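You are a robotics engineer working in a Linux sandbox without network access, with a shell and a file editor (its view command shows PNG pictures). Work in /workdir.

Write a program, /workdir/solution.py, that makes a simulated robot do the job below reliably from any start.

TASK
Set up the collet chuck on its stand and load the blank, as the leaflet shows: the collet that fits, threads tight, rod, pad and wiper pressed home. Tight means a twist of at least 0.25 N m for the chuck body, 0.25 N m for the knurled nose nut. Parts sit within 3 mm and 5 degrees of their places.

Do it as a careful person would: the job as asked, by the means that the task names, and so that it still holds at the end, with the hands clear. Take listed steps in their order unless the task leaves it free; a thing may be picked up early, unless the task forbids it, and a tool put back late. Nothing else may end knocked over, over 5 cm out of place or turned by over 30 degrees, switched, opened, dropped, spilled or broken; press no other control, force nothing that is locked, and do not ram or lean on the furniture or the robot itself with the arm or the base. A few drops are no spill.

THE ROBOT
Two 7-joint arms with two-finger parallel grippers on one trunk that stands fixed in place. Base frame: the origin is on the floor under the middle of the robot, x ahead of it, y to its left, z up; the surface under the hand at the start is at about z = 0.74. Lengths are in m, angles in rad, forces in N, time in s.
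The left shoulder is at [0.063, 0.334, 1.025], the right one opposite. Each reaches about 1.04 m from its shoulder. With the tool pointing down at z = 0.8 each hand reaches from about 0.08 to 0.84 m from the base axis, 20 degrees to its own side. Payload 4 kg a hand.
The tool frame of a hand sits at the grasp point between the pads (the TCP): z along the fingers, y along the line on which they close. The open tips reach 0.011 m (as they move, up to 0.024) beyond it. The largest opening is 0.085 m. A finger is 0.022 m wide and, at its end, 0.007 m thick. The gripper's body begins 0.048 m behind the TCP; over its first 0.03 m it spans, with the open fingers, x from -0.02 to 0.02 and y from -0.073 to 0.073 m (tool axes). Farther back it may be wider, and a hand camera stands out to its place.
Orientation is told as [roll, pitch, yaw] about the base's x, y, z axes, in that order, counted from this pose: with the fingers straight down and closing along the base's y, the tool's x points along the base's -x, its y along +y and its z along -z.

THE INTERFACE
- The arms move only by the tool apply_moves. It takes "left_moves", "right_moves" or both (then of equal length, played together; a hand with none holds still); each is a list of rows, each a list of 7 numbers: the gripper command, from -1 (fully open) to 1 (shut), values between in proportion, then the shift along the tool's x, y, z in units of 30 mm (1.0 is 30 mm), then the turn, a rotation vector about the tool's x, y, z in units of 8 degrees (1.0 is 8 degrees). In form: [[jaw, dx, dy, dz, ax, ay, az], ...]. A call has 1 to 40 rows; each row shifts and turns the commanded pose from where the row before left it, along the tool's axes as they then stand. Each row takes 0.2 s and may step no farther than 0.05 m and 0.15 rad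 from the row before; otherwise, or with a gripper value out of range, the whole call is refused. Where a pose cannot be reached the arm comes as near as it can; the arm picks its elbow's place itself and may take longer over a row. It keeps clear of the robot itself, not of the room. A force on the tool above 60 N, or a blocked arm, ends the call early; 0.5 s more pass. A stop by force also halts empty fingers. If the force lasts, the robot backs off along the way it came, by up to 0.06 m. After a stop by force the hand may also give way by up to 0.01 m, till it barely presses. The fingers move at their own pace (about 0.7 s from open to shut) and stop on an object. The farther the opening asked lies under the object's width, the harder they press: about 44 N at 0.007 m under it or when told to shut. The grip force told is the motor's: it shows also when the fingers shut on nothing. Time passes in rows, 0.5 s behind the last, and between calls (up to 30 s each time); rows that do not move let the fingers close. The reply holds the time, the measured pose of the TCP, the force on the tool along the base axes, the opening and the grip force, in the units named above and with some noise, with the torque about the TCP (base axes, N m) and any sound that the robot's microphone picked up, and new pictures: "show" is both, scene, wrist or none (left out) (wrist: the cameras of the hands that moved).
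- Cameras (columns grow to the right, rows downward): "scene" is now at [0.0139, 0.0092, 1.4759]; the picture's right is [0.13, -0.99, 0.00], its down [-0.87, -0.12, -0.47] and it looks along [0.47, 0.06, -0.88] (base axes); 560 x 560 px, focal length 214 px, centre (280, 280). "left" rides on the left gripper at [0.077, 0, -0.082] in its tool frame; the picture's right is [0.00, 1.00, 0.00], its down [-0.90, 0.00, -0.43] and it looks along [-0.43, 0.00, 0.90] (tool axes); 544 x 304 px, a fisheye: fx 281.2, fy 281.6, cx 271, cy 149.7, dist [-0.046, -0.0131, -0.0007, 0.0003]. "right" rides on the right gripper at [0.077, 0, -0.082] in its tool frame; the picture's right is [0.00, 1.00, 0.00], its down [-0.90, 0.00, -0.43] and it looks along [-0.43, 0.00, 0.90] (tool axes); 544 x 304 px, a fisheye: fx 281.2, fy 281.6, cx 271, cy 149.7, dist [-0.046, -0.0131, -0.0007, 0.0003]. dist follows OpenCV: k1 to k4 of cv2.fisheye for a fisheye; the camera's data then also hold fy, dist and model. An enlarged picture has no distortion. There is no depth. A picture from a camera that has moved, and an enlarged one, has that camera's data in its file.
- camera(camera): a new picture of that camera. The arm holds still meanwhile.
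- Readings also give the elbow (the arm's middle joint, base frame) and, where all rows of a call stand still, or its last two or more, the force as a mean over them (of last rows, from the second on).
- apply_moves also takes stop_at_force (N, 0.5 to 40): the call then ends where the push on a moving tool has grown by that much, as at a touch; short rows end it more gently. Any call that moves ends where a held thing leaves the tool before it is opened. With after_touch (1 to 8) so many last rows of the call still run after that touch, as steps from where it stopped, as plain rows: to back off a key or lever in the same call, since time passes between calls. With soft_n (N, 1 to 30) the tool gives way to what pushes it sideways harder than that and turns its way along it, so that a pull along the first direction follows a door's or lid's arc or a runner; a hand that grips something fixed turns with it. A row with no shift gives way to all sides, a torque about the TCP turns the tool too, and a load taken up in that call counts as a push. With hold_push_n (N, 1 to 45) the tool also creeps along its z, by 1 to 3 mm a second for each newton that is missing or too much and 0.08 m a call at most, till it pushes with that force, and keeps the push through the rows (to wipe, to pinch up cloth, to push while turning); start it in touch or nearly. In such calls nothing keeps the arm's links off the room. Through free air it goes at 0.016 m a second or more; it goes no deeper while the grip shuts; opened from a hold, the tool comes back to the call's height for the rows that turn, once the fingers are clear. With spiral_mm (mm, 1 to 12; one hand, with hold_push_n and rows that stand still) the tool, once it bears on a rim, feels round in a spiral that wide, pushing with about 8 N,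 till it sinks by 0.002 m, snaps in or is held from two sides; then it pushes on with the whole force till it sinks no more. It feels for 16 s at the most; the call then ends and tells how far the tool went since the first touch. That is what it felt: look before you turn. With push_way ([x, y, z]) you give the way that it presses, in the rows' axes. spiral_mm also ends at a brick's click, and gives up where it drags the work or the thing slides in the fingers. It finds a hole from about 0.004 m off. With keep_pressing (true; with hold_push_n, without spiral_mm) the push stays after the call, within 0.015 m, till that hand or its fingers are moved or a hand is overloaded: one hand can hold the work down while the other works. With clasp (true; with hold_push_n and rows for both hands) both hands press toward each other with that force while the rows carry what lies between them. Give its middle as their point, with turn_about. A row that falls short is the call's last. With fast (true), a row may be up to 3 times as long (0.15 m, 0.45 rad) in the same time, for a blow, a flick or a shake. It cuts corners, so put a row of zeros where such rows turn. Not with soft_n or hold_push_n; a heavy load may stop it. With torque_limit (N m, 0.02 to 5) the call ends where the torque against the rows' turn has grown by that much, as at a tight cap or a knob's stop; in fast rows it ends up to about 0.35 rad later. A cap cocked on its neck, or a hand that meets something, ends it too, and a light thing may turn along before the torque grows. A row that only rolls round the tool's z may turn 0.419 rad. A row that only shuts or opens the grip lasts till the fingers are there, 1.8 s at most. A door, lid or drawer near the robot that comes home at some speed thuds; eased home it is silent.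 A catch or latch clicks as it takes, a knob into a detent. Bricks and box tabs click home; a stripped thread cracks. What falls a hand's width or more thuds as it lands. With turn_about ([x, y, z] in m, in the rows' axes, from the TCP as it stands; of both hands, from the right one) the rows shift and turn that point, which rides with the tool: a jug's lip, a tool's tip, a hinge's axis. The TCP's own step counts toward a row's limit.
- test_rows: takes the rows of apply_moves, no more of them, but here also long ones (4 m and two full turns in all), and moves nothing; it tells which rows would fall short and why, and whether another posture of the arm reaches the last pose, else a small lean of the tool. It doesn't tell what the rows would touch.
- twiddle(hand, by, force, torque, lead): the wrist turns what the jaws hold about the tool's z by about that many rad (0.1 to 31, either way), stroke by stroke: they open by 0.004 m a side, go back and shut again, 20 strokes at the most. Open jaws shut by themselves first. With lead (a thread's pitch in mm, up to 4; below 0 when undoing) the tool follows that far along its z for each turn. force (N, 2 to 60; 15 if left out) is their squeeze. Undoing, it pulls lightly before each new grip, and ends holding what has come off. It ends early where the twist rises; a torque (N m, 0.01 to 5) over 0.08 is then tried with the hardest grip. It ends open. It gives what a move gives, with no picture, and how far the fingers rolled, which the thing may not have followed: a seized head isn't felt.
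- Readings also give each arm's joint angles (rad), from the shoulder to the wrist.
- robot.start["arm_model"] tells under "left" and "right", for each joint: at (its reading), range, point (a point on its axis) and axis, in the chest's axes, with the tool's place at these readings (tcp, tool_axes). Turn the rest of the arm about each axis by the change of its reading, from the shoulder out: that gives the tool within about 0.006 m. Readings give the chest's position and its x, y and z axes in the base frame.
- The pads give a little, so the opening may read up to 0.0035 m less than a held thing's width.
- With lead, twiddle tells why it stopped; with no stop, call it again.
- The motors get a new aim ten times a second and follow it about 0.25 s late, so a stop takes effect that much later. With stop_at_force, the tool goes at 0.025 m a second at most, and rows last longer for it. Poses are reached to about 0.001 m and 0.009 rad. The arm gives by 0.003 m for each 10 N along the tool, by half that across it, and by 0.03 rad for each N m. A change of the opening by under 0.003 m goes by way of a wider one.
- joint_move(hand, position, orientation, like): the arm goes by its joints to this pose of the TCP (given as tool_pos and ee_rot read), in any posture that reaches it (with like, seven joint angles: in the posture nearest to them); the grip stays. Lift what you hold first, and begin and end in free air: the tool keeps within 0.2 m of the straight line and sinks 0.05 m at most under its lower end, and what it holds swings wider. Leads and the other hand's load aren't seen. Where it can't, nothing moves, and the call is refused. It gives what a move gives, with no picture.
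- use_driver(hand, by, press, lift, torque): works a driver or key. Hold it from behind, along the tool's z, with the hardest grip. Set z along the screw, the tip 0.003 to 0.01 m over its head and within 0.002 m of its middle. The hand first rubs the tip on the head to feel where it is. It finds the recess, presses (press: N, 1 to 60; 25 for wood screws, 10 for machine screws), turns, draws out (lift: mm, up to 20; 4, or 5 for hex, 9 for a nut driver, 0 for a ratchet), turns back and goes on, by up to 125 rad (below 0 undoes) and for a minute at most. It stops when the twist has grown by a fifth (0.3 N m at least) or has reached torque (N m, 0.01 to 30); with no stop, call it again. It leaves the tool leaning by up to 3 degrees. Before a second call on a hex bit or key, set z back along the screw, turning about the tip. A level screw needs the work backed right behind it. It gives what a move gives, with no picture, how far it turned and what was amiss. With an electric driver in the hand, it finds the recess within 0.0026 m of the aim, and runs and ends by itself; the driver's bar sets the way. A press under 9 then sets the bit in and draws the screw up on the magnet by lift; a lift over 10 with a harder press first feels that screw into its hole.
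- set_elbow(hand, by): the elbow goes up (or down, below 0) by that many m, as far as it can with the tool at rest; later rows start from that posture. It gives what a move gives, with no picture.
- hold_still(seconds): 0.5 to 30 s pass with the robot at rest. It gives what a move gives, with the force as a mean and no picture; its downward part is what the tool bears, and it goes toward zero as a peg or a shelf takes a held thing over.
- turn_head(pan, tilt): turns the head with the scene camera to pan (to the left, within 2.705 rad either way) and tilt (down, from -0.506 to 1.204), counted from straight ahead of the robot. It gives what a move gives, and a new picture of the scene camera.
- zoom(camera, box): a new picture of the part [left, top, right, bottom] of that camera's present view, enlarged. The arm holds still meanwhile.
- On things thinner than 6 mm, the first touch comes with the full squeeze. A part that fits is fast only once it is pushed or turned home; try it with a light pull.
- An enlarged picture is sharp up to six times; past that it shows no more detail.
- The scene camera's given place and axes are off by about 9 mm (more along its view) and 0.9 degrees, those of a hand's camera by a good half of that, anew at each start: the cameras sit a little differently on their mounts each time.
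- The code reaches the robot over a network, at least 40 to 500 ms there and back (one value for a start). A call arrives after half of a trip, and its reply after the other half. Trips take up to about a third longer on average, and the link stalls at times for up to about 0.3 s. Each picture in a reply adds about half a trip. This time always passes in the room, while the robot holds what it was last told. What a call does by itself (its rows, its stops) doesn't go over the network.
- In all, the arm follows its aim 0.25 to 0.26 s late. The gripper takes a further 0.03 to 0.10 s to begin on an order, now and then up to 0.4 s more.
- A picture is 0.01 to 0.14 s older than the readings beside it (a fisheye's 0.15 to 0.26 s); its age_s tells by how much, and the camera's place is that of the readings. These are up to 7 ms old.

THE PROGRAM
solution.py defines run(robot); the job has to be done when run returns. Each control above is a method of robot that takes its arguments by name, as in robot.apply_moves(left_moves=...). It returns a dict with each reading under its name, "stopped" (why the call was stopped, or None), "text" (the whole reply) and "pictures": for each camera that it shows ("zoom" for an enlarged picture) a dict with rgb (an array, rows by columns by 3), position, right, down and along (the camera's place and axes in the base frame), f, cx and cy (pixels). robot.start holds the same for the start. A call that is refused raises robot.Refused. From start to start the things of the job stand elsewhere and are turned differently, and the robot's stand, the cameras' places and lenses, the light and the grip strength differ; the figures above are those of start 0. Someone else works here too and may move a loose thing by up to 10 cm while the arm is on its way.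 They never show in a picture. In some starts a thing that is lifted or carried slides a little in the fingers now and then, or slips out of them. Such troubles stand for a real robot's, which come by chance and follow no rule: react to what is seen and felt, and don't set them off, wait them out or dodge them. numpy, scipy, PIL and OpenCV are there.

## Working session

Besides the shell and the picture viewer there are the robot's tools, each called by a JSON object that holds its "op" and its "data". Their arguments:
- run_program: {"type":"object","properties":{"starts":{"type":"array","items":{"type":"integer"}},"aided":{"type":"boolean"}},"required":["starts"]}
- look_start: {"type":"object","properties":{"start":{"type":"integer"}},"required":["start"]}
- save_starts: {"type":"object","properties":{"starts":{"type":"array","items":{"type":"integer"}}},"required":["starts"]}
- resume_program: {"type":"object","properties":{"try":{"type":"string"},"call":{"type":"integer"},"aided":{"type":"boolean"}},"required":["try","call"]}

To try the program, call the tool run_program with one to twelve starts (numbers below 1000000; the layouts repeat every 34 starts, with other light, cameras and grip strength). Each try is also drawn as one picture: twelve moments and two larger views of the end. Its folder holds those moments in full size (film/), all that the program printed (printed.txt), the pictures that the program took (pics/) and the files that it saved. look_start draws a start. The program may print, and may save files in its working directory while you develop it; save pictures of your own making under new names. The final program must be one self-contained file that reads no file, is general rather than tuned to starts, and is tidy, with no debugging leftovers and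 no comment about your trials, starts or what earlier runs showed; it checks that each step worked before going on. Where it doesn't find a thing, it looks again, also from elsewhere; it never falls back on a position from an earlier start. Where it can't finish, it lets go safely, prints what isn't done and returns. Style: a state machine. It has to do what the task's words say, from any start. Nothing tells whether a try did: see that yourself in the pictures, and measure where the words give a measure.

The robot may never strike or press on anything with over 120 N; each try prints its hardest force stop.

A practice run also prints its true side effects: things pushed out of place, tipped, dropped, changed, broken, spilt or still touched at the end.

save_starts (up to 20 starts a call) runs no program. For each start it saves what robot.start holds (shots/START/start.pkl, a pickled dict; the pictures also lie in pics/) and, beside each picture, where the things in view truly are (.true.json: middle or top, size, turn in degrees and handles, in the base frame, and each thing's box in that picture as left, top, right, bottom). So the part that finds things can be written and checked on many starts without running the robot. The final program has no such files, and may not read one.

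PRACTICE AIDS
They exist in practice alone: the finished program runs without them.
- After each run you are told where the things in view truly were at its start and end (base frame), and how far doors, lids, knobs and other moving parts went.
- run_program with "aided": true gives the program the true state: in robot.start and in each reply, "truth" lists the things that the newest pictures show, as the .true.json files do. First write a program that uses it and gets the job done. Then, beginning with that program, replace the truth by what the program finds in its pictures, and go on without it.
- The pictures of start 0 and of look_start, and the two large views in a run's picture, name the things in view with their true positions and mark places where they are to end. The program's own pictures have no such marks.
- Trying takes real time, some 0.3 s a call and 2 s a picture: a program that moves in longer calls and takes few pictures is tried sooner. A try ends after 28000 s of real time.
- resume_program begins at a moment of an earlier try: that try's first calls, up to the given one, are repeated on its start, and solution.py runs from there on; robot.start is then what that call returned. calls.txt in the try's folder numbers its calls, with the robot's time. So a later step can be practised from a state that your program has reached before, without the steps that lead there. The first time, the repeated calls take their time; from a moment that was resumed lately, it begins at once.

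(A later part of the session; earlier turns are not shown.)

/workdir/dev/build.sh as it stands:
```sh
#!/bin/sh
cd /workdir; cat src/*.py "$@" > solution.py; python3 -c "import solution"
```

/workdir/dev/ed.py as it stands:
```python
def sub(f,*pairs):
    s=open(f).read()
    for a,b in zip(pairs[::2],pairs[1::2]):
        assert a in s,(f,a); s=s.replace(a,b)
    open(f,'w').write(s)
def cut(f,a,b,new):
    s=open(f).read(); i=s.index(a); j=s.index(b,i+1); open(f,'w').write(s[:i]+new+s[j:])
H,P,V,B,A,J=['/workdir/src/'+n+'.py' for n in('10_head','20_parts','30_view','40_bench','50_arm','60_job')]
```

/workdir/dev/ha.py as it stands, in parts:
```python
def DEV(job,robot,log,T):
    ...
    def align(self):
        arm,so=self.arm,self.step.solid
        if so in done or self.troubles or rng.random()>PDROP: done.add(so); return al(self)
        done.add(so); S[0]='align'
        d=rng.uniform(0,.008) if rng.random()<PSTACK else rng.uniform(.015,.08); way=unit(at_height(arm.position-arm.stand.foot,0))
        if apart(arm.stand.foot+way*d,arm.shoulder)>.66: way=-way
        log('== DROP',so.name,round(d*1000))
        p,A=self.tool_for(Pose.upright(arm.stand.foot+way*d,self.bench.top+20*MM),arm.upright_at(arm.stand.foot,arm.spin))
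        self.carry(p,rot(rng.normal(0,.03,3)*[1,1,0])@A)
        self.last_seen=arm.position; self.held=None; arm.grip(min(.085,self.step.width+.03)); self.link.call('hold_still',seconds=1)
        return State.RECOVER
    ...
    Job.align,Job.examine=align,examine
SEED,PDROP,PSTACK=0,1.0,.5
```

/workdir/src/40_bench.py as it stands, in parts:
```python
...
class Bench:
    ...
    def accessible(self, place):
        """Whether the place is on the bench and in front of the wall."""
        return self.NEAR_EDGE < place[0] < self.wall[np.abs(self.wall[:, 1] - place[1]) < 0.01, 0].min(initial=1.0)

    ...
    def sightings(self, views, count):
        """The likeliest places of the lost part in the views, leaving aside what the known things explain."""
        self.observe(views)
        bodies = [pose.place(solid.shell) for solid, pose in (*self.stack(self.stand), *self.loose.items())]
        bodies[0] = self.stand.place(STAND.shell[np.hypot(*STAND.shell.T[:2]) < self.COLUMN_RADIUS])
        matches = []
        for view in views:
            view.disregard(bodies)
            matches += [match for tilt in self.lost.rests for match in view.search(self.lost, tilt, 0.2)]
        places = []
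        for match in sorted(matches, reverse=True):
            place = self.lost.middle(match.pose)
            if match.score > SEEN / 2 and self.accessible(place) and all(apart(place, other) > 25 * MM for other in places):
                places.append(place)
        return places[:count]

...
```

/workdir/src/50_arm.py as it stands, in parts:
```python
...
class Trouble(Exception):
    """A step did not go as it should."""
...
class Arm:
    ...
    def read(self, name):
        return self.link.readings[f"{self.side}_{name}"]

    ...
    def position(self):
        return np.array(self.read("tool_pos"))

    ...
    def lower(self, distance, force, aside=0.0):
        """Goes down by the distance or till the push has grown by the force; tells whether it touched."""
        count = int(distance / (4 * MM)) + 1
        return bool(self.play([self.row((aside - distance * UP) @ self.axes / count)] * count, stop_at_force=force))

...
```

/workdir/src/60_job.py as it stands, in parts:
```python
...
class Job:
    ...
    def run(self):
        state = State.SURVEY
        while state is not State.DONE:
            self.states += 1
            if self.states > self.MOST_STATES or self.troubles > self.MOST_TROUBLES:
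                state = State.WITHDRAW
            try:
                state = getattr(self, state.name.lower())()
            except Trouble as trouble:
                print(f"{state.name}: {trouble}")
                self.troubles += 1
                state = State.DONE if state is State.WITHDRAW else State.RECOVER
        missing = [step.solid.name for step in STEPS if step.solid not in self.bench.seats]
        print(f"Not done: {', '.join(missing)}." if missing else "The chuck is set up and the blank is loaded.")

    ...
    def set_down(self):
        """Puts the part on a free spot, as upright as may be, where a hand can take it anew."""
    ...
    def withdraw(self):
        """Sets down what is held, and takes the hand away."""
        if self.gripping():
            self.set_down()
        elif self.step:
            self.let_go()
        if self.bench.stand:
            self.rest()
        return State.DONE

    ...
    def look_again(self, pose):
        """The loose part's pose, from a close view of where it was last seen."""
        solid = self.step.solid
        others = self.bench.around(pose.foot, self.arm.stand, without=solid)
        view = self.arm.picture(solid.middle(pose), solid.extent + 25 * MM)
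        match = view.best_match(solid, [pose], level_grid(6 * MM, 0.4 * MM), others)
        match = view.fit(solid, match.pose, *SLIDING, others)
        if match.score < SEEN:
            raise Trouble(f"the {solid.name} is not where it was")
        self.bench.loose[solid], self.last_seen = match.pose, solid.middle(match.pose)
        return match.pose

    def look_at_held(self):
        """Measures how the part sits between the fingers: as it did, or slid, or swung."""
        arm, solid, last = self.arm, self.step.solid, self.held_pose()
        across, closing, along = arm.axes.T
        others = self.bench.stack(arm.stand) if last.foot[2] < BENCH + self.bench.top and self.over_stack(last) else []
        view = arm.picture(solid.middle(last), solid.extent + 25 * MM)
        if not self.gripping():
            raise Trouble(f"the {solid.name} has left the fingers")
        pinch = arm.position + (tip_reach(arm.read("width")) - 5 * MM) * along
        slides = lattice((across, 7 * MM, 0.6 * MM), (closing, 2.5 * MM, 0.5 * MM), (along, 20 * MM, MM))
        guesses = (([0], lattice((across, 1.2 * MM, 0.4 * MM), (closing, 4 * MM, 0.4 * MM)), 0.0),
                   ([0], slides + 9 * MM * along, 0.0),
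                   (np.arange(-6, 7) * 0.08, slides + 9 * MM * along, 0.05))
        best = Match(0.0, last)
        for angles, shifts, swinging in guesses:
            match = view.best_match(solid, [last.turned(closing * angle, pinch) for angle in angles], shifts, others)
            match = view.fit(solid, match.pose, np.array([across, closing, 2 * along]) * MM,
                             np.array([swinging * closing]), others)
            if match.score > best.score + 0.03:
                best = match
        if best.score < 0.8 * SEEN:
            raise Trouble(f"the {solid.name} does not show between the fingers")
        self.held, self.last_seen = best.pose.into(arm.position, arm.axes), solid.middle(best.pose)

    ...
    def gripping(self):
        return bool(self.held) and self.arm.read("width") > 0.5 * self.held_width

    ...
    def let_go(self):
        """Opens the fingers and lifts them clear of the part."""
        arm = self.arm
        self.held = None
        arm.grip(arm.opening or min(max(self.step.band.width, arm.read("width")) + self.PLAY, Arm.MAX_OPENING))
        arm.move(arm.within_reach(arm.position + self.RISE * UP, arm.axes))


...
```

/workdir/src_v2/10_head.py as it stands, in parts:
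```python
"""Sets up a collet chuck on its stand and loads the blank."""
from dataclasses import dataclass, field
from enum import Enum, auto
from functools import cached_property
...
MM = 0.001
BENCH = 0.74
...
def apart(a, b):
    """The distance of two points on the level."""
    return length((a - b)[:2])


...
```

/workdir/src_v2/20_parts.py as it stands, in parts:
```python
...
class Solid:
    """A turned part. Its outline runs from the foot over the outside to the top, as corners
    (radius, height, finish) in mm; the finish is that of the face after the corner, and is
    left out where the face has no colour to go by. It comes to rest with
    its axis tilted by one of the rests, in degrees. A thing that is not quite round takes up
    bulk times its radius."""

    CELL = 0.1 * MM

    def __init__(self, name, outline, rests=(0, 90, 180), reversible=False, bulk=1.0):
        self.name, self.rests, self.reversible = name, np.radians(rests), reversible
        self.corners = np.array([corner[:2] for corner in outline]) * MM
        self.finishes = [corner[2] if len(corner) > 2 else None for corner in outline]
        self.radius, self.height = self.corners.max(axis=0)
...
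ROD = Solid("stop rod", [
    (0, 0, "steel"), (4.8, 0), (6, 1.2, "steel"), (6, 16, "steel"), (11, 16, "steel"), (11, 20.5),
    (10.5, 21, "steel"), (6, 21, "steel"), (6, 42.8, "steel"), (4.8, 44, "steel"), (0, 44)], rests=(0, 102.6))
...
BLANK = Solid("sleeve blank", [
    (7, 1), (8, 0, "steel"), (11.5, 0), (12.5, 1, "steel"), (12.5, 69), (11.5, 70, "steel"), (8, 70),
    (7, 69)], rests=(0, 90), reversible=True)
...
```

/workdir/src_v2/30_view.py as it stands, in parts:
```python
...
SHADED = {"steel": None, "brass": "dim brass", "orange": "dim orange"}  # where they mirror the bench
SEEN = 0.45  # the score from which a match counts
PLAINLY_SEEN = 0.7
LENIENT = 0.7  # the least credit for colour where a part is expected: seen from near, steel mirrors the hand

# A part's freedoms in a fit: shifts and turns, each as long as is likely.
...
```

View /workdir/pics/m1.png

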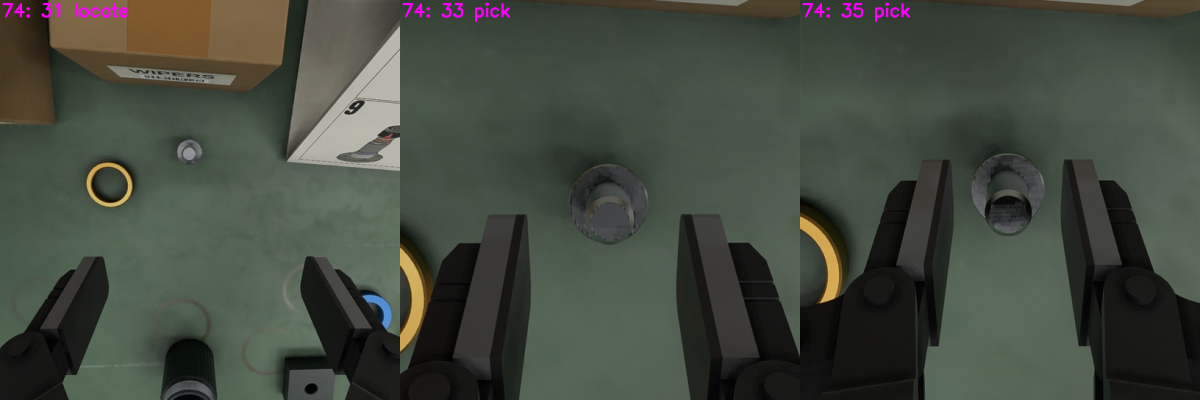

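```bash
cd /workdir && grep -h -B1 "is not where it was" runs/0{12,13,14,15,16,19,21}*/log.txt | grep fit | cut -c1-200
```

```text
    @184 fit and collet 0.04 [ 622.7 -160.4   20.5] tilt 0.0 tool [ 1.5 -5.8 99.1] | T [ 564. -138.   21.] tilt 0 yaw -92.0
    @57 fit s stop pad 0.03 [472.5 288.3   7.2] tilt 0.0 tool [ 1.8  2.1 37.9] | T [529. 266.   7.] tilt 0 yaw 134.0
    @83 fit s stop pad 0.01 [594.4   5.    7. ] tilt 0.0 tool [-3.1  5.4 74.6] | T [659. -36.   7.] tilt 0 yaw -59.0
    @225 fit and collet 0.01 [ 419.5 -142.8   20.5] tilt 0.0 tool [ 3.7  5.9 99.5] | T [ 403. -222.   21.] tilt 0 yaw -154.0
    @107 fit pacer ring 0.02 [414.7   1.    4.6] tilt 0.0 tool [-4.3 -0.4 32.1] | T [453.  90.   5.] tilt 0 yaw 141.0
    @284 fit d nose nut 0.07 [ 638.2 -155.8   17.4] tilt 0.0 tool [-0.2  4.2 78.2] | T [ 627. -224.   18.] tilt 0 yaw 109.0
    @109 fit chuck body 0.09 [618.  433.9  31. ] tilt 0.0 tool [ 0.7  0.7 90.7] | T [579. 467.  31.] tilt 0 yaw -178.0
    @95 fit pacer ring 0.07 [726.3 423.3   5. ] tilt 0.0 tool [ 7.1  1.9 72.2] | T [816. 419.   5.] tilt 0 yaw 128.0
    @57 fit s stop pad 0.02 [593.5   5.3   7. ] tilt 0.0 tool [-3.5  5.2 76.7] | T [678.  -8.   7.] tilt 0 yaw -63.0
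    @69 fit s stop pad 0.03 [686.4 240.4   7. ] tilt 0.0 tool [-2.7 -1.2 76.8] | T [708. 178.   7.] tilt 0 yaw 156.0
    @191 fit and collet 0.03 [ 733.3 -169.3   20.9] tilt 0.0 tool [ 6.2 -6.2 58.3] | T [ 669. -154.   21.] tilt 0 yaw 132.0
    @59 fit s stop pad 0.01 [499.4  24.2   7. ] tilt 0.0 tool [ 1.4 -5.5 76.5] | T [413.  18.   7.] tilt 0 yaw -88.0
    @62 fit s stop pad 0.09 [760.9  50.5   7.2] tilt 0.0 tool [ 2.1  6.2 38.4] | T [753. 120.   7.] tilt 0 yaw 132.0
```

```bash
cd /workdir && rm -rf src_v3 && cp -r src src_v3 && cat > /tmp/e1.py <<'EOF'
exec(open('/workdir/dev/ed.py').read())
sub(H,'from dataclasses import dataclass, field\n','from contextlib import suppress\nfrom dataclasses import dataclass, field\n')
sub(V,'''SEEN = 0.45  # the score from which a match counts
PLAINLY_SEEN = 0.7
''','''SEEN = 0.45  # the score from which a match counts
STILL_SEEN = 0.35  # the same for a part that has just been seen there
PLAINLY_SEEN = 0.7
''')
sub(P,'''    (radius, height, finish) in mm; the finish is that of the face after the corner, and is
    left out where the face has no colour to go by. It comes to rest with
    its axis tilted by one of the rests, in degrees. A thing that is not quite round takes up
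    bulk times its radius."""''','''    (radius, height, finish) in mm; the finish is that of the face after the corner, and is
    left out where the face has no colour to go by. It comes to rest with its axis tilted by
    one of the rests, in degrees. A thing that is not quite round takes up bulk times its radius."""''')
sub(B,'''            if match.score > SEEN / 2 and self.accessible(place) and all(apart(place, other) > 25 * MM for other in places):
''','''            new = all(apart(place, other) > 25 * MM for other in places)
            if new and match.score > SEEN / 2 and self.accessible(place):
''')
sub(J,'''        if match.score < SEEN:
            raise Trouble(f"the {solid.name} is not where it was")''','''        if match.score < STILL_SEEN:
            raise Trouble(f"the {solid.name} is not where it was")''',
'best.score < 0.8 * SEEN','best.score < STILL_SEEN',
'''            except Trouble as trouble:
''','''            except (Trouble, ValueError, IndexError, cv2.error) as trouble:
''',
'''        """Sets down what is held, and takes the hand away."""
        if self.gripping():
            self.set_down()
        elif self.step:
            self.let_go()
''','''        """Sets down what is held, on a free spot or else straight below, and takes the hand away."""
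        if self.gripping():
            with suppress(Trouble):
                self.set_down()
        if self.gripping():
            self.arm.lower(self.arm.position[2] - BENCH, 4)
        if self.step:
            self.let_go()
''')
sub('/workdir/dev/ha.py','self.step.width','self.step.band.width','rng.random()>PDROP','rng.random()>(1 if so in (ROD,BLANK) else PDROP)','SEED,PDROP,PSTACK=0,1.0,.5','SEED,PDROP,PSTACK=1,.3,.35')
EOF
python3 /tmp/e1.py && dev/build.sh dev/logger.py dev/ha.py && echo ok; grep -h -E "left the (tool|fingers)|turned in the" runs/0{12,13,16,19,21}*/log.txt | grep TROUBLE | cut -c1-220
```

```text
ok
!! TROUBLE the left hand did not arrive: stopped in row 25 (left hand): the held thing left the tool; the commanded pose is now the measured one | T [576.   2.  10.] tilt 103 yaw 123.0
!! TROUBLE the left hand did not arrive: stopped in row 3 (left hand): the held thing left the tool; the commanded pose is now the measured one | T [636. 213.   4.] tilt 0 yaw 147.0
!! TROUBLE the left hand did not arrive: stopped in row 8 (left hand): the held thing left the tool; the commanded pose is now the measured one | T [518. 157.   7.] tilt 180 yaw 138.0
!! TROUBLE the brass stop pad has left the fingers | T [541. 436.   7.] tilt 0 yaw -94.0
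!! TROUBLE the left hand did not arrive: stopped in row 20 (left hand): the held thing left the tool; the commanded pose is now the measured one | T [681. 226.   5.] tilt 0 yaw -172.0
!! TROUBLE the left hand did not arrive: stopped in row 17 (left hand): the held thing left the tool; the commanded pose is now the measured one | T [496.  66.   7.] tilt 179 yaw -19.0
!! TROUBLE the sleeve blank has turned in the fingers | T [598.  -3. 162.] tilt 24 yaw 53.0
!! TROUBLE the right hand did not arrive: stopped in row 13 (right hand): the held thing left the tool; the commanded pose is now the measured one | T [487. -31.  36.] tilt 3 yaw 41.0
!! TROUBLE the left hand did not arrive: stopped in row 3 (left hand): the held thing left the tool; the commanded pose is now the measured one | T [627. 497.   4.] tilt 0 yaw 130.0
```

{"op": "run_program", "data": {"starts": [48,49,50,51,52,53,54,55], "aided": true}}

```text
start 48: the program ran to its end; ended at 1366 s after 571 calls; force stops 0; side effects: none; picture: runs/022_start48/film.png
truly, at the start (base frame, m): blue spacer ring middle [0.747, 0.272, 0.745], turned 15.0 degrees; red band collet middle [0.421, -0.136, 0.761], turned -155.0 degrees; slim sleeve blank middle [0.542, -0.163, 0.775], turned 90.0 degrees; bronze thrust ring middle [0.54, 0.367, 0.744], turned -170.0 degrees; stop rod middle [0.683, 0.167, 0.762], turned 143.0 degrees; brass stop pad middle [0.469, 0.261, 0.747], turned -67.0 degrees; chuck body middle [0.67, -0.001, 0.771], turned 150.0 degrees; knurled nose nut middle [0.477, -0.305, 0.758], turned 128.0 degrees; orange wiper ring middle [0.647, -0.305, 0.747], turned -18.0 degrees; stop rod holder middle [0.56, 0.08, 0.749], turned -90.0 degrees; green band collet middle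 [0.56, -0.26, 0.761], turned -90.0 degrees
truly, at the end (base frame, m): blue spacer ring middle [0.594, -0.09, 0.785], turned -16.0 degrees; red band collet middle [0.595, -0.089, 0.848], turned -140.0 degrees; slim sleeve blank middle [0.595, -0.089, 0.871], turned -132.0 degrees; bronze thrust ring middle [0.594, -0.089, 0.868], turned 125.0 degrees; stop rod middle [0.595, -0.09, 0.81], turned 149.0 degrees; brass stop pad middle [0.595, -0.09, 0.829], turned -95.0 degrees; chuck body middle [0.595, -0.09, 0.821], turned 131.0 degrees; knurled nose nut middle [0.595, -0.09, 0.861], turned 131.0 degrees; orange wiper ring middle [0.595, -0.09, 0.881], turned 6.0 degrees; tee-handle hex key middle [0.59, 0.815, 0.795], turned 0.0 degrees; key holder middle [0.59, 0.815, 0.762], turned -90.0 degrees
PICK: the blue spacer ring is not where it was
The chuck is set up and the blank is loaded.

start 49: the program ran to its end; ended at 1113 s after 441 calls; force stops 0; side effects: none; picture: runs/022_start49/film.png
truly, at the start (base frame, m): blue spacer ring middle [0.662, 0.334, 0.745], turned -166.0 degrees; red band collet middle [0.411, -0.044, 0.761], turned -20.0 degrees; slim sleeve blank middle [0.517, 0.047, 0.775], turned 134.0 degrees; bronze thrust ring middle [0.594, 0.196, 0.744], turned 137.0 degrees; stop rod middle [0.682, 0.089, 0.762], turned -83.0 degrees; brass stop pad middle [0.472, 0.094, 0.747], turned 150.0 degrees; chuck body middle [0.387, 0.29, 0.771], turned -99.0 degrees; knurled nose nut middle [0.673, -0.001, 0.758], turned 175.0 degrees; orange wiper ring middle [0.595, -0.185, 0.747], turned 174.0 degrees; stop rod holder middle [0.56, 0.28, 0.749], turned -90.0 degrees; green band collet middle [0.56, -0.06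, 0.761], turned -90.0 degrees
truly, at the end (base frame, m): blue spacer ring middle [0.595, 0.111, 0.785], turned 172.0 degrees; red band collet middle [0.595, 0.11, 0.848], turned 6.0 degrees; slim sleeve blank middle [0.595, 0.11, 0.871], turned 142.0 degrees; bronze thrust ring middle [0.595, 0.11, 0.868], turned 131.0 degrees; stop rod middle [0.595, 0.11, 0.81], turned 122.0 degrees; brass stop pad middle [0.595, 0.11, 0.829], turned 157.0 degrees; chuck body middle [0.595, 0.11, 0.821], turned -119.0 degrees; knurled nose nut middle [0.595, 0.11, 0.861], turned 166.0 degrees; orange wiper ring middle [0.595, 0.11, 0.881], turned 35.0 degrees
The chuck is set up and the blank is loaded.

start 50: the program ran to its end; ended at 675 s after 314 calls; force stops 0; side effects: none; picture: runs/022_start50/film.png
truly, at the start (base frame, m): blue spacer ring middle [0.658, 0.481, 0.745], turned 35.0 degrees; red band collet middle [0.728, -0.171, 0.761], turned 50.0 degrees; slim sleeve blank middle [0.821, -0.19, 0.775], turned -55.0 degrees; bronze thrust ring middle [0.43, 0.281, 0.744], turned -44.0 degrees; stop rod middle [0.529, 0.246, 0.762], turned -159.0 degrees; brass stop pad middle [0.729, 0.302, 0.747], turned -109.0 degrees; chuck body middle [0.579, 0.175, 0.771], turned 64.0 degrees; knurled nose nut middle [0.686, 0.003, 0.758], turned -12.0 degrees; orange wiper ring middle [0.478, -0.046, 0.747], turned 120.0 degrees; green band collet middle [0.61, -0.06, 0.761], turned -90.0 degrees; stop rod holder middle [0.61, 0.28, 0.749], turned -90.0 degrees
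truly, at the end (base frame, m): blue spacer ring middle [0.658, 0.481, 0.745], turned 35.0 degrees; red band collet middle [0.728, -0.171, 0.761], turned 50.0 degrees; slim sleeve blank middle [0.821, -0.19, 0.775], turned -55.0 degrees; bronze thrust ring middle [0.43, 0.281, 0.744], turned -44.0 degrees; stop rod middle [0.645, 0.11, 0.81], turned -148.0 degrees; brass stop pad middle [0.737, 0.765, 0.749], turned 90.0 degrees; chuck body middle [0.579, 0.175, 0.771], turned 64.0 degrees; knurled nose nut middle [0.686, 0.003, 0.758], turned -12.0 degrees; orange wiper ring middle [0.478, -0.046, 0.747], turned 120.0 degrees
INSPECT: the stop rod has left the fingers
INSPECT: the stop rod has left the fingers
SEARCH: the brass stop pad is not to be found
Not done: brass stop pad, blue spacer ring, chuck body, red band collet, sleeve blank, bronze thrust ring, knurled nose nut, orange wiper ring.

start 51: the program ran to its end; ended at 220 s after 105 calls; force stops 0; side effects: none; picture: runs/022_start51/film.png
truly, at the start (base frame, m): blue spacer ring middle [0.443, -0.004, 0.745], turned -67.0 degrees; red band collet middle [0.58, -0.041, 0.761], turned 34.0 degrees; slim sleeve blank middle [0.638, -0.126, 0.775], turned 62.0 degrees; bronze thrust ring middle [0.561, 0.488, 0.744], turned 168.0 degrees; stop rod middle [0.725, 0.18, 0.762], turned -142.0 degrees; brass stop pad middle [0.638, 0.17, 0.747], turned 85.0 degrees; chuck body middle [0.619, 0.373, 0.771], turned 53.0 degrees; knurled nose nut middle [0.561, -0.214, 0.758], turned -21.0 degrees; orange wiper ring middle [0.707, -0.21, 0.747], turned -15.0 degrees; stop rod holder middle [0.56, 0.23, 0.749], turned -90.0 degrees; green band collet middle [0.56, -0.11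, 0.761], turned -90.0 degrees
truly, at the end (base frame, m): blue spacer ring middle [0.443, -0.004, 0.745], turned -67.0 degrees; red band collet middle [0.58, -0.041, 0.761], turned 34.0 degrees; slim sleeve blank middle [0.638, -0.126, 0.775], turned 62.0 degrees; bronze thrust ring middle [0.561, 0.488, 0.744], turned 168.0 degrees; stop rod middle [0.355, -0.12, 0.75], turned -65.0 degrees; brass stop pad middle [0.638, 0.173, 0.747], turned 79.0 degrees; chuck body middle [0.619, 0.373, 0.771], turned 53.0 degrees; knurled nose nut middle [0.561, -0.214, 0.758], turned -21.0 degrees; orange wiper ring middle [0.707, -0.21, 0.747], turned -15.0 degrees; green band collet middle [0.56, -0.11, 0.761], turned -90.0 degrees; stop rod holder middle [0.56, 0.23, 0.749], turned -90.0 degrees
PICK: the left hand did not arrive: it fell short
RECOVER: the left hand did not arrive: it fell short
RECOVER: the left hand did not arrive: it fell short
RECOVER: the left hand did not arrive: it fell short
RECOVER: the left hand did not arrive: it fell short
RECOVER: the left hand did not arrive: it fell short
RECOVER: the left hand did not arrive: it fell short
RECOVER: the left hand did not arrive: it fell short
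RECOVER: the left hand did not arrive: it fell short
WITHDRAW: the left hand did not arrive: it fell short
Not done: stop rod, brass stop pad, blue spacer ring, chuck body, red band collet, sleeve blank, bronze thrust ring, knurled nose nut, orange wiper ring.

start 52: the program ran to its end; ended at 1562 s after 599 calls; force stops 0; side effects: none; picture: runs/022_start52/film.png
truly, at the start (base frame, m): blue spacer ring middle [0.696, 0.003, 0.745], turned 168.0 degrees; red band collet middle [0.577, -0.345, 0.761], turned 138.0 degrees; slim sleeve blank middle [0.488, -0.348, 0.775], turned -22.0 degrees; bronze thrust ring middle [0.724, 0.224, 0.744], turned 145.0 degrees; stop rod middle [0.478, -0.192, 0.762], turned -174.0 degrees; brass stop pad middle [0.605, 0.215, 0.747], turned -83.0 degrees; chuck body middle [0.469, 0.349, 0.771], turned 84.0 degrees; knurled nose nut middle [0.643, -0.2, 0.758], turned 115.0 degrees; orange wiper ring middle [0.678, -0.09, 0.747], turned -115.0 degrees; green band collet middle [0.56, -0.26, 0.761], turned -90.0 degrees; stop rod holder middle [0.56, 0.08, 0.749], turned -90.0 degrees
truly, at the end (base frame, m): blue spacer ring middle [0.595, -0.09, 0.785], turned 153.0 degrees; red band collet middle [0.595, -0.089, 0.848], turned 170.0 degrees; slim sleeve blank middle [0.595, -0.089, 0.871], turned -1.0 degrees; bronze thrust ring middle [0.595, -0.089, 0.868], turned 86.0 degrees; stop rod middle [0.595, -0.09, 0.81], turned -154.0 degrees; brass stop pad middle [0.595, -0.09, 0.829], turned -100.0 degrees; chuck body middle [0.595, -0.09, 0.821], turned -3.0 degrees; knurled nose nut middle [0.845, -1.241, 0.772], turned 82.0 degrees; orange wiper ring middle [0.678, -0.09, 0.747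], turned -115.0 degrees; tee-handle hex key middle [0.59, 0.815, 0.795], turned 0.0 degrees; key holder middle [0.59, 0.815, 0.762], turned -90.0 degrees
SET_DOWN: the left hand did not arrive: stopped in row 15 (left hand): the held thing left the tool; the commanded pose is now the measured one
ALIGN: the left hand did not arrive: stopped in row 9 (left hand): the held thing left the tool; the commanded pose is now the measured one
PICK: the red band collet is not where it was
SET_DOWN: the left hand did not arrive: stopped in row 9 (left hand): the held thing left the tool; the commanded pose is now the measured one
SEARCH: the knurled nose nut is not to be found
Not done: knurled nose nut, orange wiper ring.

start 53: the program ran to its end; ended at 1401 s after 574 calls; force stops 0; side effects: none; picture: runs/022_start53/film.png
truly, at the start (base frame, m): blue spacer ring middle [0.684, 0.052, 0.745], turned -120.0 degrees; red band collet middle [0.698, -0.028, 0.761], turned 9.0 degrees; slim sleeve blank middle [0.744, -0.346, 0.775], turned -57.0 degrees; bronze thrust ring middle [0.644, 0.25, 0.744], turned 158.0 degrees; stop rod middle [0.536, -0.041, 0.762], turned 164.0 degrees; brass stop pad middle [0.607, 0.111, 0.747], turned -48.0 degrees; chuck body middle [0.619, 0.432, 0.771], turned 173.0 degrees; knurled nose nut middle [0.639, -0.15, 0.758], turned 121.0 degrees; orange wiper ring middle [0.539, -0.229, 0.747], turned 32.0 degrees; stop rod holder middle [0.56, 0.18, 0.749], turned -90.0 degrees; green band collet middle [0.56, -0.16, 0.761], turned -90.0 degrees; chuck leaflet middle [0.853, 0.006, 0.873], turned -94.0 degrees
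truly, at the end (base frame, m): blue spacer ring middle [0.595, 0.01, 0.785], turned -128.0 degrees; red band collet middle [0.595, 0.01, 0.848], turned -57.0 degrees; slim sleeve blank middle [0.595, 0.01, 0.871], turned 81.0 degrees; bronze thrust ring middle [0.595, 0.01, 0.868], turned 135.0 degrees; stop rod middle [0.595, 0.01, 0.81], turned -156.0 degrees; brass stop pad middle [0.595, 0.01, 0.829], turned -122.0 degrees; chuck body middle [0.595, 0.01, 0.821], turned 124.0 degrees; knurled nose nut middle [0.595, 0.01, 0.861], turned 118.0 degrees; orange wiper ring middle [0.595, 0.01, 0.881], turned 52.0 degrees
INSPECT: the sleeve blank has left the fingers
The chuck is set up and the blank is loaded.

start 54: the program ran to its end; ended at 1715 s after 771 calls; force stops 0; side effects: none; picture: runs/022_start54/film.png
truly, at the start (base frame, m): blue spacer ring middle [0.65, 0.157, 0.745], turned 179.0 degrees; red band collet middle [0.668, -0.359, 0.761], turned 50.0 degrees; slim sleeve blank middle [0.715, -0.141, 0.775], turned 38.0 degrees; bronze thrust ring middle [0.472, 0.166, 0.744], turned -38.0 degrees; stop rod middle [0.633, 0.249, 0.762], turned -154.0 degrees; brass stop pad middle [0.506, 0.083, 0.747], turned -7.0 degrees; chuck body middle [0.505, 0.02, 0.771], turned 13.0 degrees; knurled nose nut middle [0.648, -0.068, 0.758], turned 124.0 degrees; orange wiper ring middle [0.483, -0.149, 0.747], turned -73.0 degrees; green band collet middle [0.56, -0.16, 0.761], turned -90.0 degrees; stop rod holder middle [0.56, 0.18, 0.749], turned -90.0 degrees
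truly, at the end (base frame, m): blue spacer ring middle [0.595, 0.009, 0.785], turned 148.0 degrees; red band collet middle [0.595, 0.01, 0.848], turned -132.0 degrees; slim sleeve blank middle [0.595, 0.01, 0.871], turned 59.0 degrees; bronze thrust ring middle [0.596, 0.01, 0.868], turned -60.0 degrees; stop rod middle [0.595, 0.01, 0.81], turned 167.0 degrees; brass stop pad middle [0.595, 0.01, 0.829], turned -176.0 degrees; chuck body middle [0.595, 0.01, 0.821], turned 9.0 degrees; knurled nose nut middle [0.595, 0.01, 0.861], turned 108.0 degrees; orange wiper ring middle [0.595, 0.01, 0.881], turned 98.0 degrees
The chuck is set up and the blank is loaded.

start 55: the program ran to its end; ended at 1535 s after 598 calls; force stops 0; side effects: none; picture: runs/022_start55/film.png
truly, at the start (base frame, m): blue spacer ring middle [0.516, 0.509, 0.745], turned -99.0 degrees; red band collet middle [0.468, -0.183, 0.761], turned 172.0 degrees; slim sleeve blank middle [0.792, -0.168, 0.775], turned -115.0 degrees; bronze thrust ring middle [0.69, 0.317, 0.744], turned 25.0 degrees; stop rod middle [0.653, -0.004, 0.762], turned -65.0 degrees; brass stop pad middle [0.603, 0.421, 0.747], turned -138.0 degrees; chuck body middle [0.695, 0.149, 0.771], turned 101.0 degrees; knurled nose nut middle [0.638, -0.123, 0.758], turned -76.0 degrees; orange wiper ring middle [0.678, -0.237, 0.747], turned -35.0 degrees; green band collet middle [0.56, -0.06, 0.761], turned -90.0 degrees; stop rod holder middle [0.56, 0.28, 0.749], turned -90.0 degrees
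truly, at the end (base frame, m): blue spacer ring middle [0.595, 0.111, 0.785], turned -142.0 degrees; red band collet middle [0.595, 0.111, 0.848], turned -161.0 degrees; slim sleeve blank middle [0.594, 0.111, 0.871], turned -90.0 degrees; bronze thrust ring middle [0.595, 0.11, 0.868], turned -6.0 degrees; stop rod middle [0.595, 0.11, 0.81], turned -42.0 degrees; brass stop pad middle [0.595, 0.11, 0.829], turned -177.0 degrees; chuck body middle [0.595, 0.11, 0.821], turned 87.0 degrees; knurled nose nut middle [0.595, 0.11, 0.861], turned 176.0 degrees; orange wiper ring middle [0.595, 0.11, 0.881], turned 8.0 degrees
ALIGN: the left hand did not arrive: stopped in row 10 (left hand): the held thing left the tool; the commanded pose is now the measured one
SET_DOWN: the left hand did not arrive: stopped in row 34 (left hand): the held thing left the tool; the commanded pose is now the measured one
ALIGN: the left hand did not arrive: stopped in row 23 (left hand): the held thing left the tool; the commanded pose is now the measured one
The chuck is set up and the blank is loaded.
```

```bash
cd /workdir && sed -n '/DROP/,$p' runs/022_start51/log.txt | cut -c1-330 | head -90
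```

```text
== DROP stop rod 76
  #45 99.2 l apply16 p [651.6 112.9 134.3] spin 2.5 lean 0.074 F [ 0.5  0.3 -0.4] w 12.3 J [ 0.5  0.9  0.3  0.9 -0.2  1.3 -0.5]
      MOVED stop rod [0.65, 0.115, 0.847] [0.63, 0.153, 0.75] 103
      MOVED brass stop pad [0.638, 0.17, 0.747] [0.638, 0.173, 0.747] 0
  #46 100.6 l apply1 p [651.7 113.  134.5] spin 2.5 lean 0.074 F [0.4 1.2 0.4] w 41.8 heard: thud
== RECOVER stop rod (call 47) cpu 20
  #48 103.3 l apply1 p [651.7 113.  134.4] spin 2.5 lean 0.074 F [ 0.5  0.3 -0.6] w 41.8
  #49 105.1 l apply5 p [651.8 110.7 184.5] spin 2.5 lean 0.074 F [ 0.3  0.2 -0.5] w 41.9
== SEARCH stop rod (call 49) cpu 20
  #50 106.8 l apply4 p [651.8 114.1 179.9] spin 2.5 lean 0.005 F [-0.2 -0.5 -0.5] w 84.9
  #52 113.7 l apply7 p [630.7 153.5 119. ] spin 2.5 lean 0.007 F [-0.3  0.7  0. ] w 84.9
  #55 118.6 l apply16 p [631.1 152.6 119.7] spin 4.3 lean 0.003 F [0.5 0.4 0.1] w 84.9 J [ 0.2  0.8 -0.1  1.2  0.1  1.1  1.1]
    @57 examine [631. 153.] 0.52 [630.5 152.2  10.7] tilt 102.6 | T [630. 153.  10.] tilt 103 yaw -124.0 cpu 12
== PICK stop rod (call 57) cpu 36
  #58 134.8 l apply10 p [626.2 154.6  80.6] spin 4.9 lean 0.216 F [-0.6  0.7  0.6] w 59.9
    @59 fit stop rod 0.67 [630.7 152.   10.9] tilt 102.6 tool [  0.3 -12.1  69.1] | T [630. 153.  10.] tilt 103 yaw -124.0
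  #60 137.0 l apply4 p [626.3 154.1  42.1] spin 4.9 lean 0.218 F [-0.2  0.4  0.3] w 59.9
    @61 fit stop rod 0.69 [630.5 152.1  11.3] tilt 102.6 tool [ -0.2 -19.9  31.1] | T [630. 153.  10.] tilt 103 yaw -124.0
  #62 139.0 l apply3 p [627.1 154.5  31.1] spin 4.9 lean 0.224 F [-0.1 -0.1  0. ] w 59.9
  #63 140.1 l apply2 p [627.1 153.7  31.2] spin 4.9 lean 0.215 F [-0.5  0.8  0.7] w 59.9
  #64 141.3 l apply2 p [626.3 155.   30.9] spin 4.9 lean 0.227 F [-0.2 -0.8 -0.3] w 59.9
  #65 142.5 l apply2 p [626.1 153.5  31.3] spin 4.9 lean 0.215 F [0.9 0.4 0.1] w 59.9
  #66 143.6 l apply2 p [626.9 154.8  31. ] spin 4.9 lean 0.218 F [ 0.1 -0.8 -0.1] w 59.9
  #67 144.8 l apply2 p [627.  154.5  32.1] spin 4.9 lean 0.224 F [-0.2 -0.1 -0.1] w 59.9
  #68 146.0 l apply2 p [625.7 153.2  30.6] spin 4.9 lean 0.215 F [ 0.5  0.2 -0.8] w 59.9
  #69 147.9 l apply1 p [625.7 153.2  30.7] spin 4.9 lean 0.215 F [ 0.3 -0.1  0.4] w 43.9
== INSPECT stop rod (call 69) cpu 37
  #70 149.3 l apply3 p [626.2 152.9  49.8] spin 4.9 lean 0.217 F [ 0.   0.2 -0.5] w 43.9 24.7
    @71 fit stop rod 0.65 [631.4 150.9  30.2] tilt 102.7 tool [ -0.4 -23.2  20.2] | T [631. 152.  29.] tilt 102 yaw -124.0
    @71 fit stop rod 0.53 [635.2 154.9  24.1] tilt 102.7 tool [ -5.6 -23.4  26.5] | T [631. 152.  29.] tilt 102 yaw -124.0
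    @71 fit stop rod 0.53 [633.8 153.3  26.6] tilt 102.5 tool [ -3.5 -23.4  24. ] | T [631. 152.  29.] tilt 102 yaw -124.0
== SET_DOWN stop rod (call 71) cpu 38
  #72 162.4 l apply40 p [333.5  28.5  51.6] spin 3.5 lean 0.051 F [ 0.4 -0.1 -1. ] w 43.9 J [ 0.9  0.6  0.1  2.  -0.1  0.5  0.5]
  #73 166.4 l apply16 p [ 358.  -119.8   45.2] spin 3.2 lean 0.006 F [ 0.5  0.8 -0.2] w 43.9 J [ 1.1  0.8  0.2  1.5 -0.2  0.8  0.1]
  #74 168.2 l apply7 stop_at_f=4 p [ 357.9 -119.3   31.8] spin 3.2 lean 0.005 F [-0.7 -0.4  0.8] w 43.9 stopped in row 5 (left hand): the force on the tool changed by as much as was asked; the commanded pose now lies on the row's line, as far along as th
      MOVED stop rod [0.357, -0.118, 0.751] [0.355, -0.12, 0.75] 103
  #75 169.4 l apply1 p [ 357.  -119.6   31.8] spin 3.2 lean 0.006 F [ 0.2  0.4 -0.8] w 60.1
  #76 171.2 l apply5 p [ 358.9 -120.1   82.1] spin 3.2 lean 0.005 F [ 1.   1.  -0.1] w 60.1
== LOCATE stop rod (call 76) cpu 42
== SEARCH stop rod (call 76) cpu 42
  #77 173.6 l apply6 p [ 360.5 -119.2  120.5] spin 3.1 lean 0.005 F [-0.1  0.3  0.2] w 85.1
  #80 178.4 l apply16 p [ 359.1 -120.3  120. ] spin 1.4 lean 0.004 F [ 0.5  0.2 -0.3] w 85.1 J [ 1.3  0.8  0.6  1.4 -0.5  1.1 -1.4]
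    @82 examine [ 360. -120.] 0.54 [ 356.3 -120.4   10.6] tilt 102.6 | T [ 355. -120.   10.] tilt 103 yaw -65.0 cpu 11
== PICK stop rod (call 82) cpu 53
  #83 194.8 l apply12 p [ 334.2 -135.5   74.7] spin 1.5 lean 0.815 F [-0.1 -0.7 -0.1] w 28.0 left hand out of reach, approached as far as the arm can: row 10 (row 10: the arm would meet the other arm; short by 0.004 m and 0.105 rad)
    @84 fit stop rod 0.68 [ 356.2 -119.5   10.9] tilt 102.6 tool [-9.6 -1.7 75.8] | T [ 355. -120.   10.] tilt 103 yaw -65.0
  #85 200.2 l apply4 p [ 332.1 -135.5   47.5] spin 1.5 lean 0.883 F [0.5 0.1 0. ] w 28.0 left hand out of reach, approached as far as the arm can: row 3 (row 3: the arm would meet the other arm; short by 0.013 m and 0.035 rad)
    @86 fit stop rod 0.69 [ 356.1 -119.8   11.4] tilt 102.6 tool [ 7.7 -0.  58.6] | T [ 355. -120.   10.] tilt 103 yaw -65.0
  #87 201.7 l apply4 p [ 332.  -135.8   47.6] spin 1.5 lean 0.882 F [-0.3  0.1  0.2] w 28.0 left hand out of reach, approached as far as the arm can: row 1 (row 1: the arm would meet the other arm; short by 0.007 m and 0.017 rad)
!! TROUBLE the left hand did not arrive: it fell short | T [ 355. -120.   10.] tilt 103 yaw -65.0
== RECOVER stop rod (call 87) cpu 54
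  #88 202.7 l apply1 p [ 332.  -135.8   47.6] spin 1.5 lean 0.882 F [0.1 0.8 0.2] w 28.0
  #89 203.7 l apply5 p [ 332.  -135.8   47.6] spin 1.5 lean 0.882 F [-0.8  0.3 -0.3] w 28.0 left hand out of reach, approached as far as the arm can: row 1 (row 1: the arm would meet the other arm; short by 0.011 m and 0.0 rad)
!! TROUBLE the left hand did not arrive: it fell short | T [ 355. -120.   10.] tilt 103 yaw -65.0
== RECOVER stop rod (call 89) cpu 54
  #90 204.7 l apply1 p [ 332.  -135.8   47.6] spin 1.5 lean 0.882 F [-0.1 -0.1  0.6] w 28.0
  #91 205.7 l apply5 p [ 332.  -135.8   47.6] spin 1.5 lean 0.882 F [-0.8 -0.4  0.5] w 28.0 left hand out of reach, approached as far as the arm can: row 1 (row 1: the arm would meet the other arm; short by 0.013 m and 0.0 rad)
!! TROUBLE the left hand did not arrive: it fell short | T [ 355. -120.   10.] tilt 103 yaw -65.0
== RECOVER stop rod (call 91) cpu 54
  #92 206.7 l apply1 p [ 332.  -135.8   47.6] spin 1.5 lean 0.882 F [0.4 0.9 0.6] w 28.0
  #93 207.7 l apply5 p [ 332.  -135.8   47.6] spin 1.5 lean 0.882 F [-0.3 -0.3  0.1] w 28.0 left hand out of reach, approached as far as the arm can: row 1 (row 1: the arm would meet the other arm; short by 0.012 m and 0.0 rad)
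!! TROUBLE the left hand did not arrive: it fell short | T [ 355. -120.   10.] tilt 103 yaw -65.0
== RECOVER stop rod (call 93) cpu 54
  #94 208.7 l apply1 p [ 332.  -135.8   47.6] spin 1.5 lean 0.882 F [0.1 0.  0.4] w 28.0
  #95 209.6 l apply5 p [ 332.  -135.8   47.6] spin 1.5 lean 0.882 F [ 0.4 -0.1  0.4] w 28.0 left hand out of reach, approached as far as the arm can: row 1 (row 1: the arm would meet the other arm; short by 0.013 m and 0.0 rad)
!! TROUBLE the left hand did not arrive: it fell short | T [ 355. -120.   10.] tilt 103 yaw -65.0
== RECOVER stop rod (call 95) cpu 54
  #96 210.6 l apply1 p [ 332.  -135.8   47.6] spin 1.5 lean 0.882 F [-0.3 -0.5 -0.4] w 28.0
  #97 211.6 l apply5 p [ 332.  -135.8   47.6] spin 1.5 lean 0.882 F [ 0.3 -0.4 -0.4] w 28.0 left hand out of reach, approached as far as the arm can: row 1 (row 1: the arm would meet the other arm; short by 0.013 m and 0.0 rad)
!! TROUBLE the left hand did not arrive: it fell short | T [ 355. -120.   10.] tilt 103 yaw -65.0
== RECOVER stop rod (call 97) cpu 54
  #98 212.5 l apply1 p [ 332.  -135.8   47.6] spin 1.5 lean 0.882 F [ 0.2  0.  -0.5] w 28.0
  #99 213.5 l apply5 p [ 332.  -135.8   47.6] spin 1.5 lean 0.882 F [-0.6  0.7  0.7] w 28.0 left hand out of reach, approached as far as the arm can: row 1 (row 1: the arm would meet the other arm; short by 0.012 m and 0.0 rad)
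!! TROUBLE the left hand did not arrive: it fell short | T [ 355. -120.   10.] tilt 103 yaw -65.0
== RECOVER stop rod (call 99) cpu 54
  #100 214.4 l apply1 p [ 332.  -135.8   47.6] spin 1.5 lean 0.882 F [ 0.3 -0.1  0.2] w 28.0
  #101 215.4 l apply5 p [ 331.9 -135.8   47.6] spin 1.5 lean 0.882 F [-0.4 -0.8  0.5] w 28.0 left hand out of reach, approached as far as the arm can: row 1 (row 1: the arm would meet the other arm; short by 0.013 m and 0.0 rad)
!! TROUBLE the left hand did not arrive: it fell short | T [ 355. -120.   10.] tilt 103 yaw -65.0
== RECOVER stop rod (call 101) cpu 54
  #102 216.5 l apply1 p [ 332.  -135.8   47.6] spin 1.5 lean 0.882 F [0.2 0.6 0.2] w 28.0
  #103 217.5 l apply5 p [ 332.  -135.8   47.6] spin 1.5 lean 0.882 F [ 0.   0.3 -0.2] w 28.0 left hand out of reach, approached as far as the arm can: row 1 (row 1: the arm would meet the other arm; short by 0.013 m and 0.0 rad)
!! TROUBLE the left hand did not arrive: it fell short | T [ 355. -120.   10.] tilt 103 yaw -65.0
== WITHDRAW stop rod (call 103) cpu 54
  #104 218.5 l apply1 p [ 332.  -135.8   47.6] spin 1.5 lean 0.882 F [ 0.3 -0.3 -0.4] w 28.0
  #105 219.4 l apply5 p [ 332.  -135.8   47.6] spin 1.5 lean 0.882 F [-0.2  0.1 -0.4] w 28.0 left hand out of reach, approached as far as the arm can: row 1 (row 1: the arm would meet the other arm; short by 0.012 m and 0.0 rad)
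!! TROUBLE the left hand did not arrive: it fell short | T [ 355. -120.   10.] tilt 103 yaw -65.0
```

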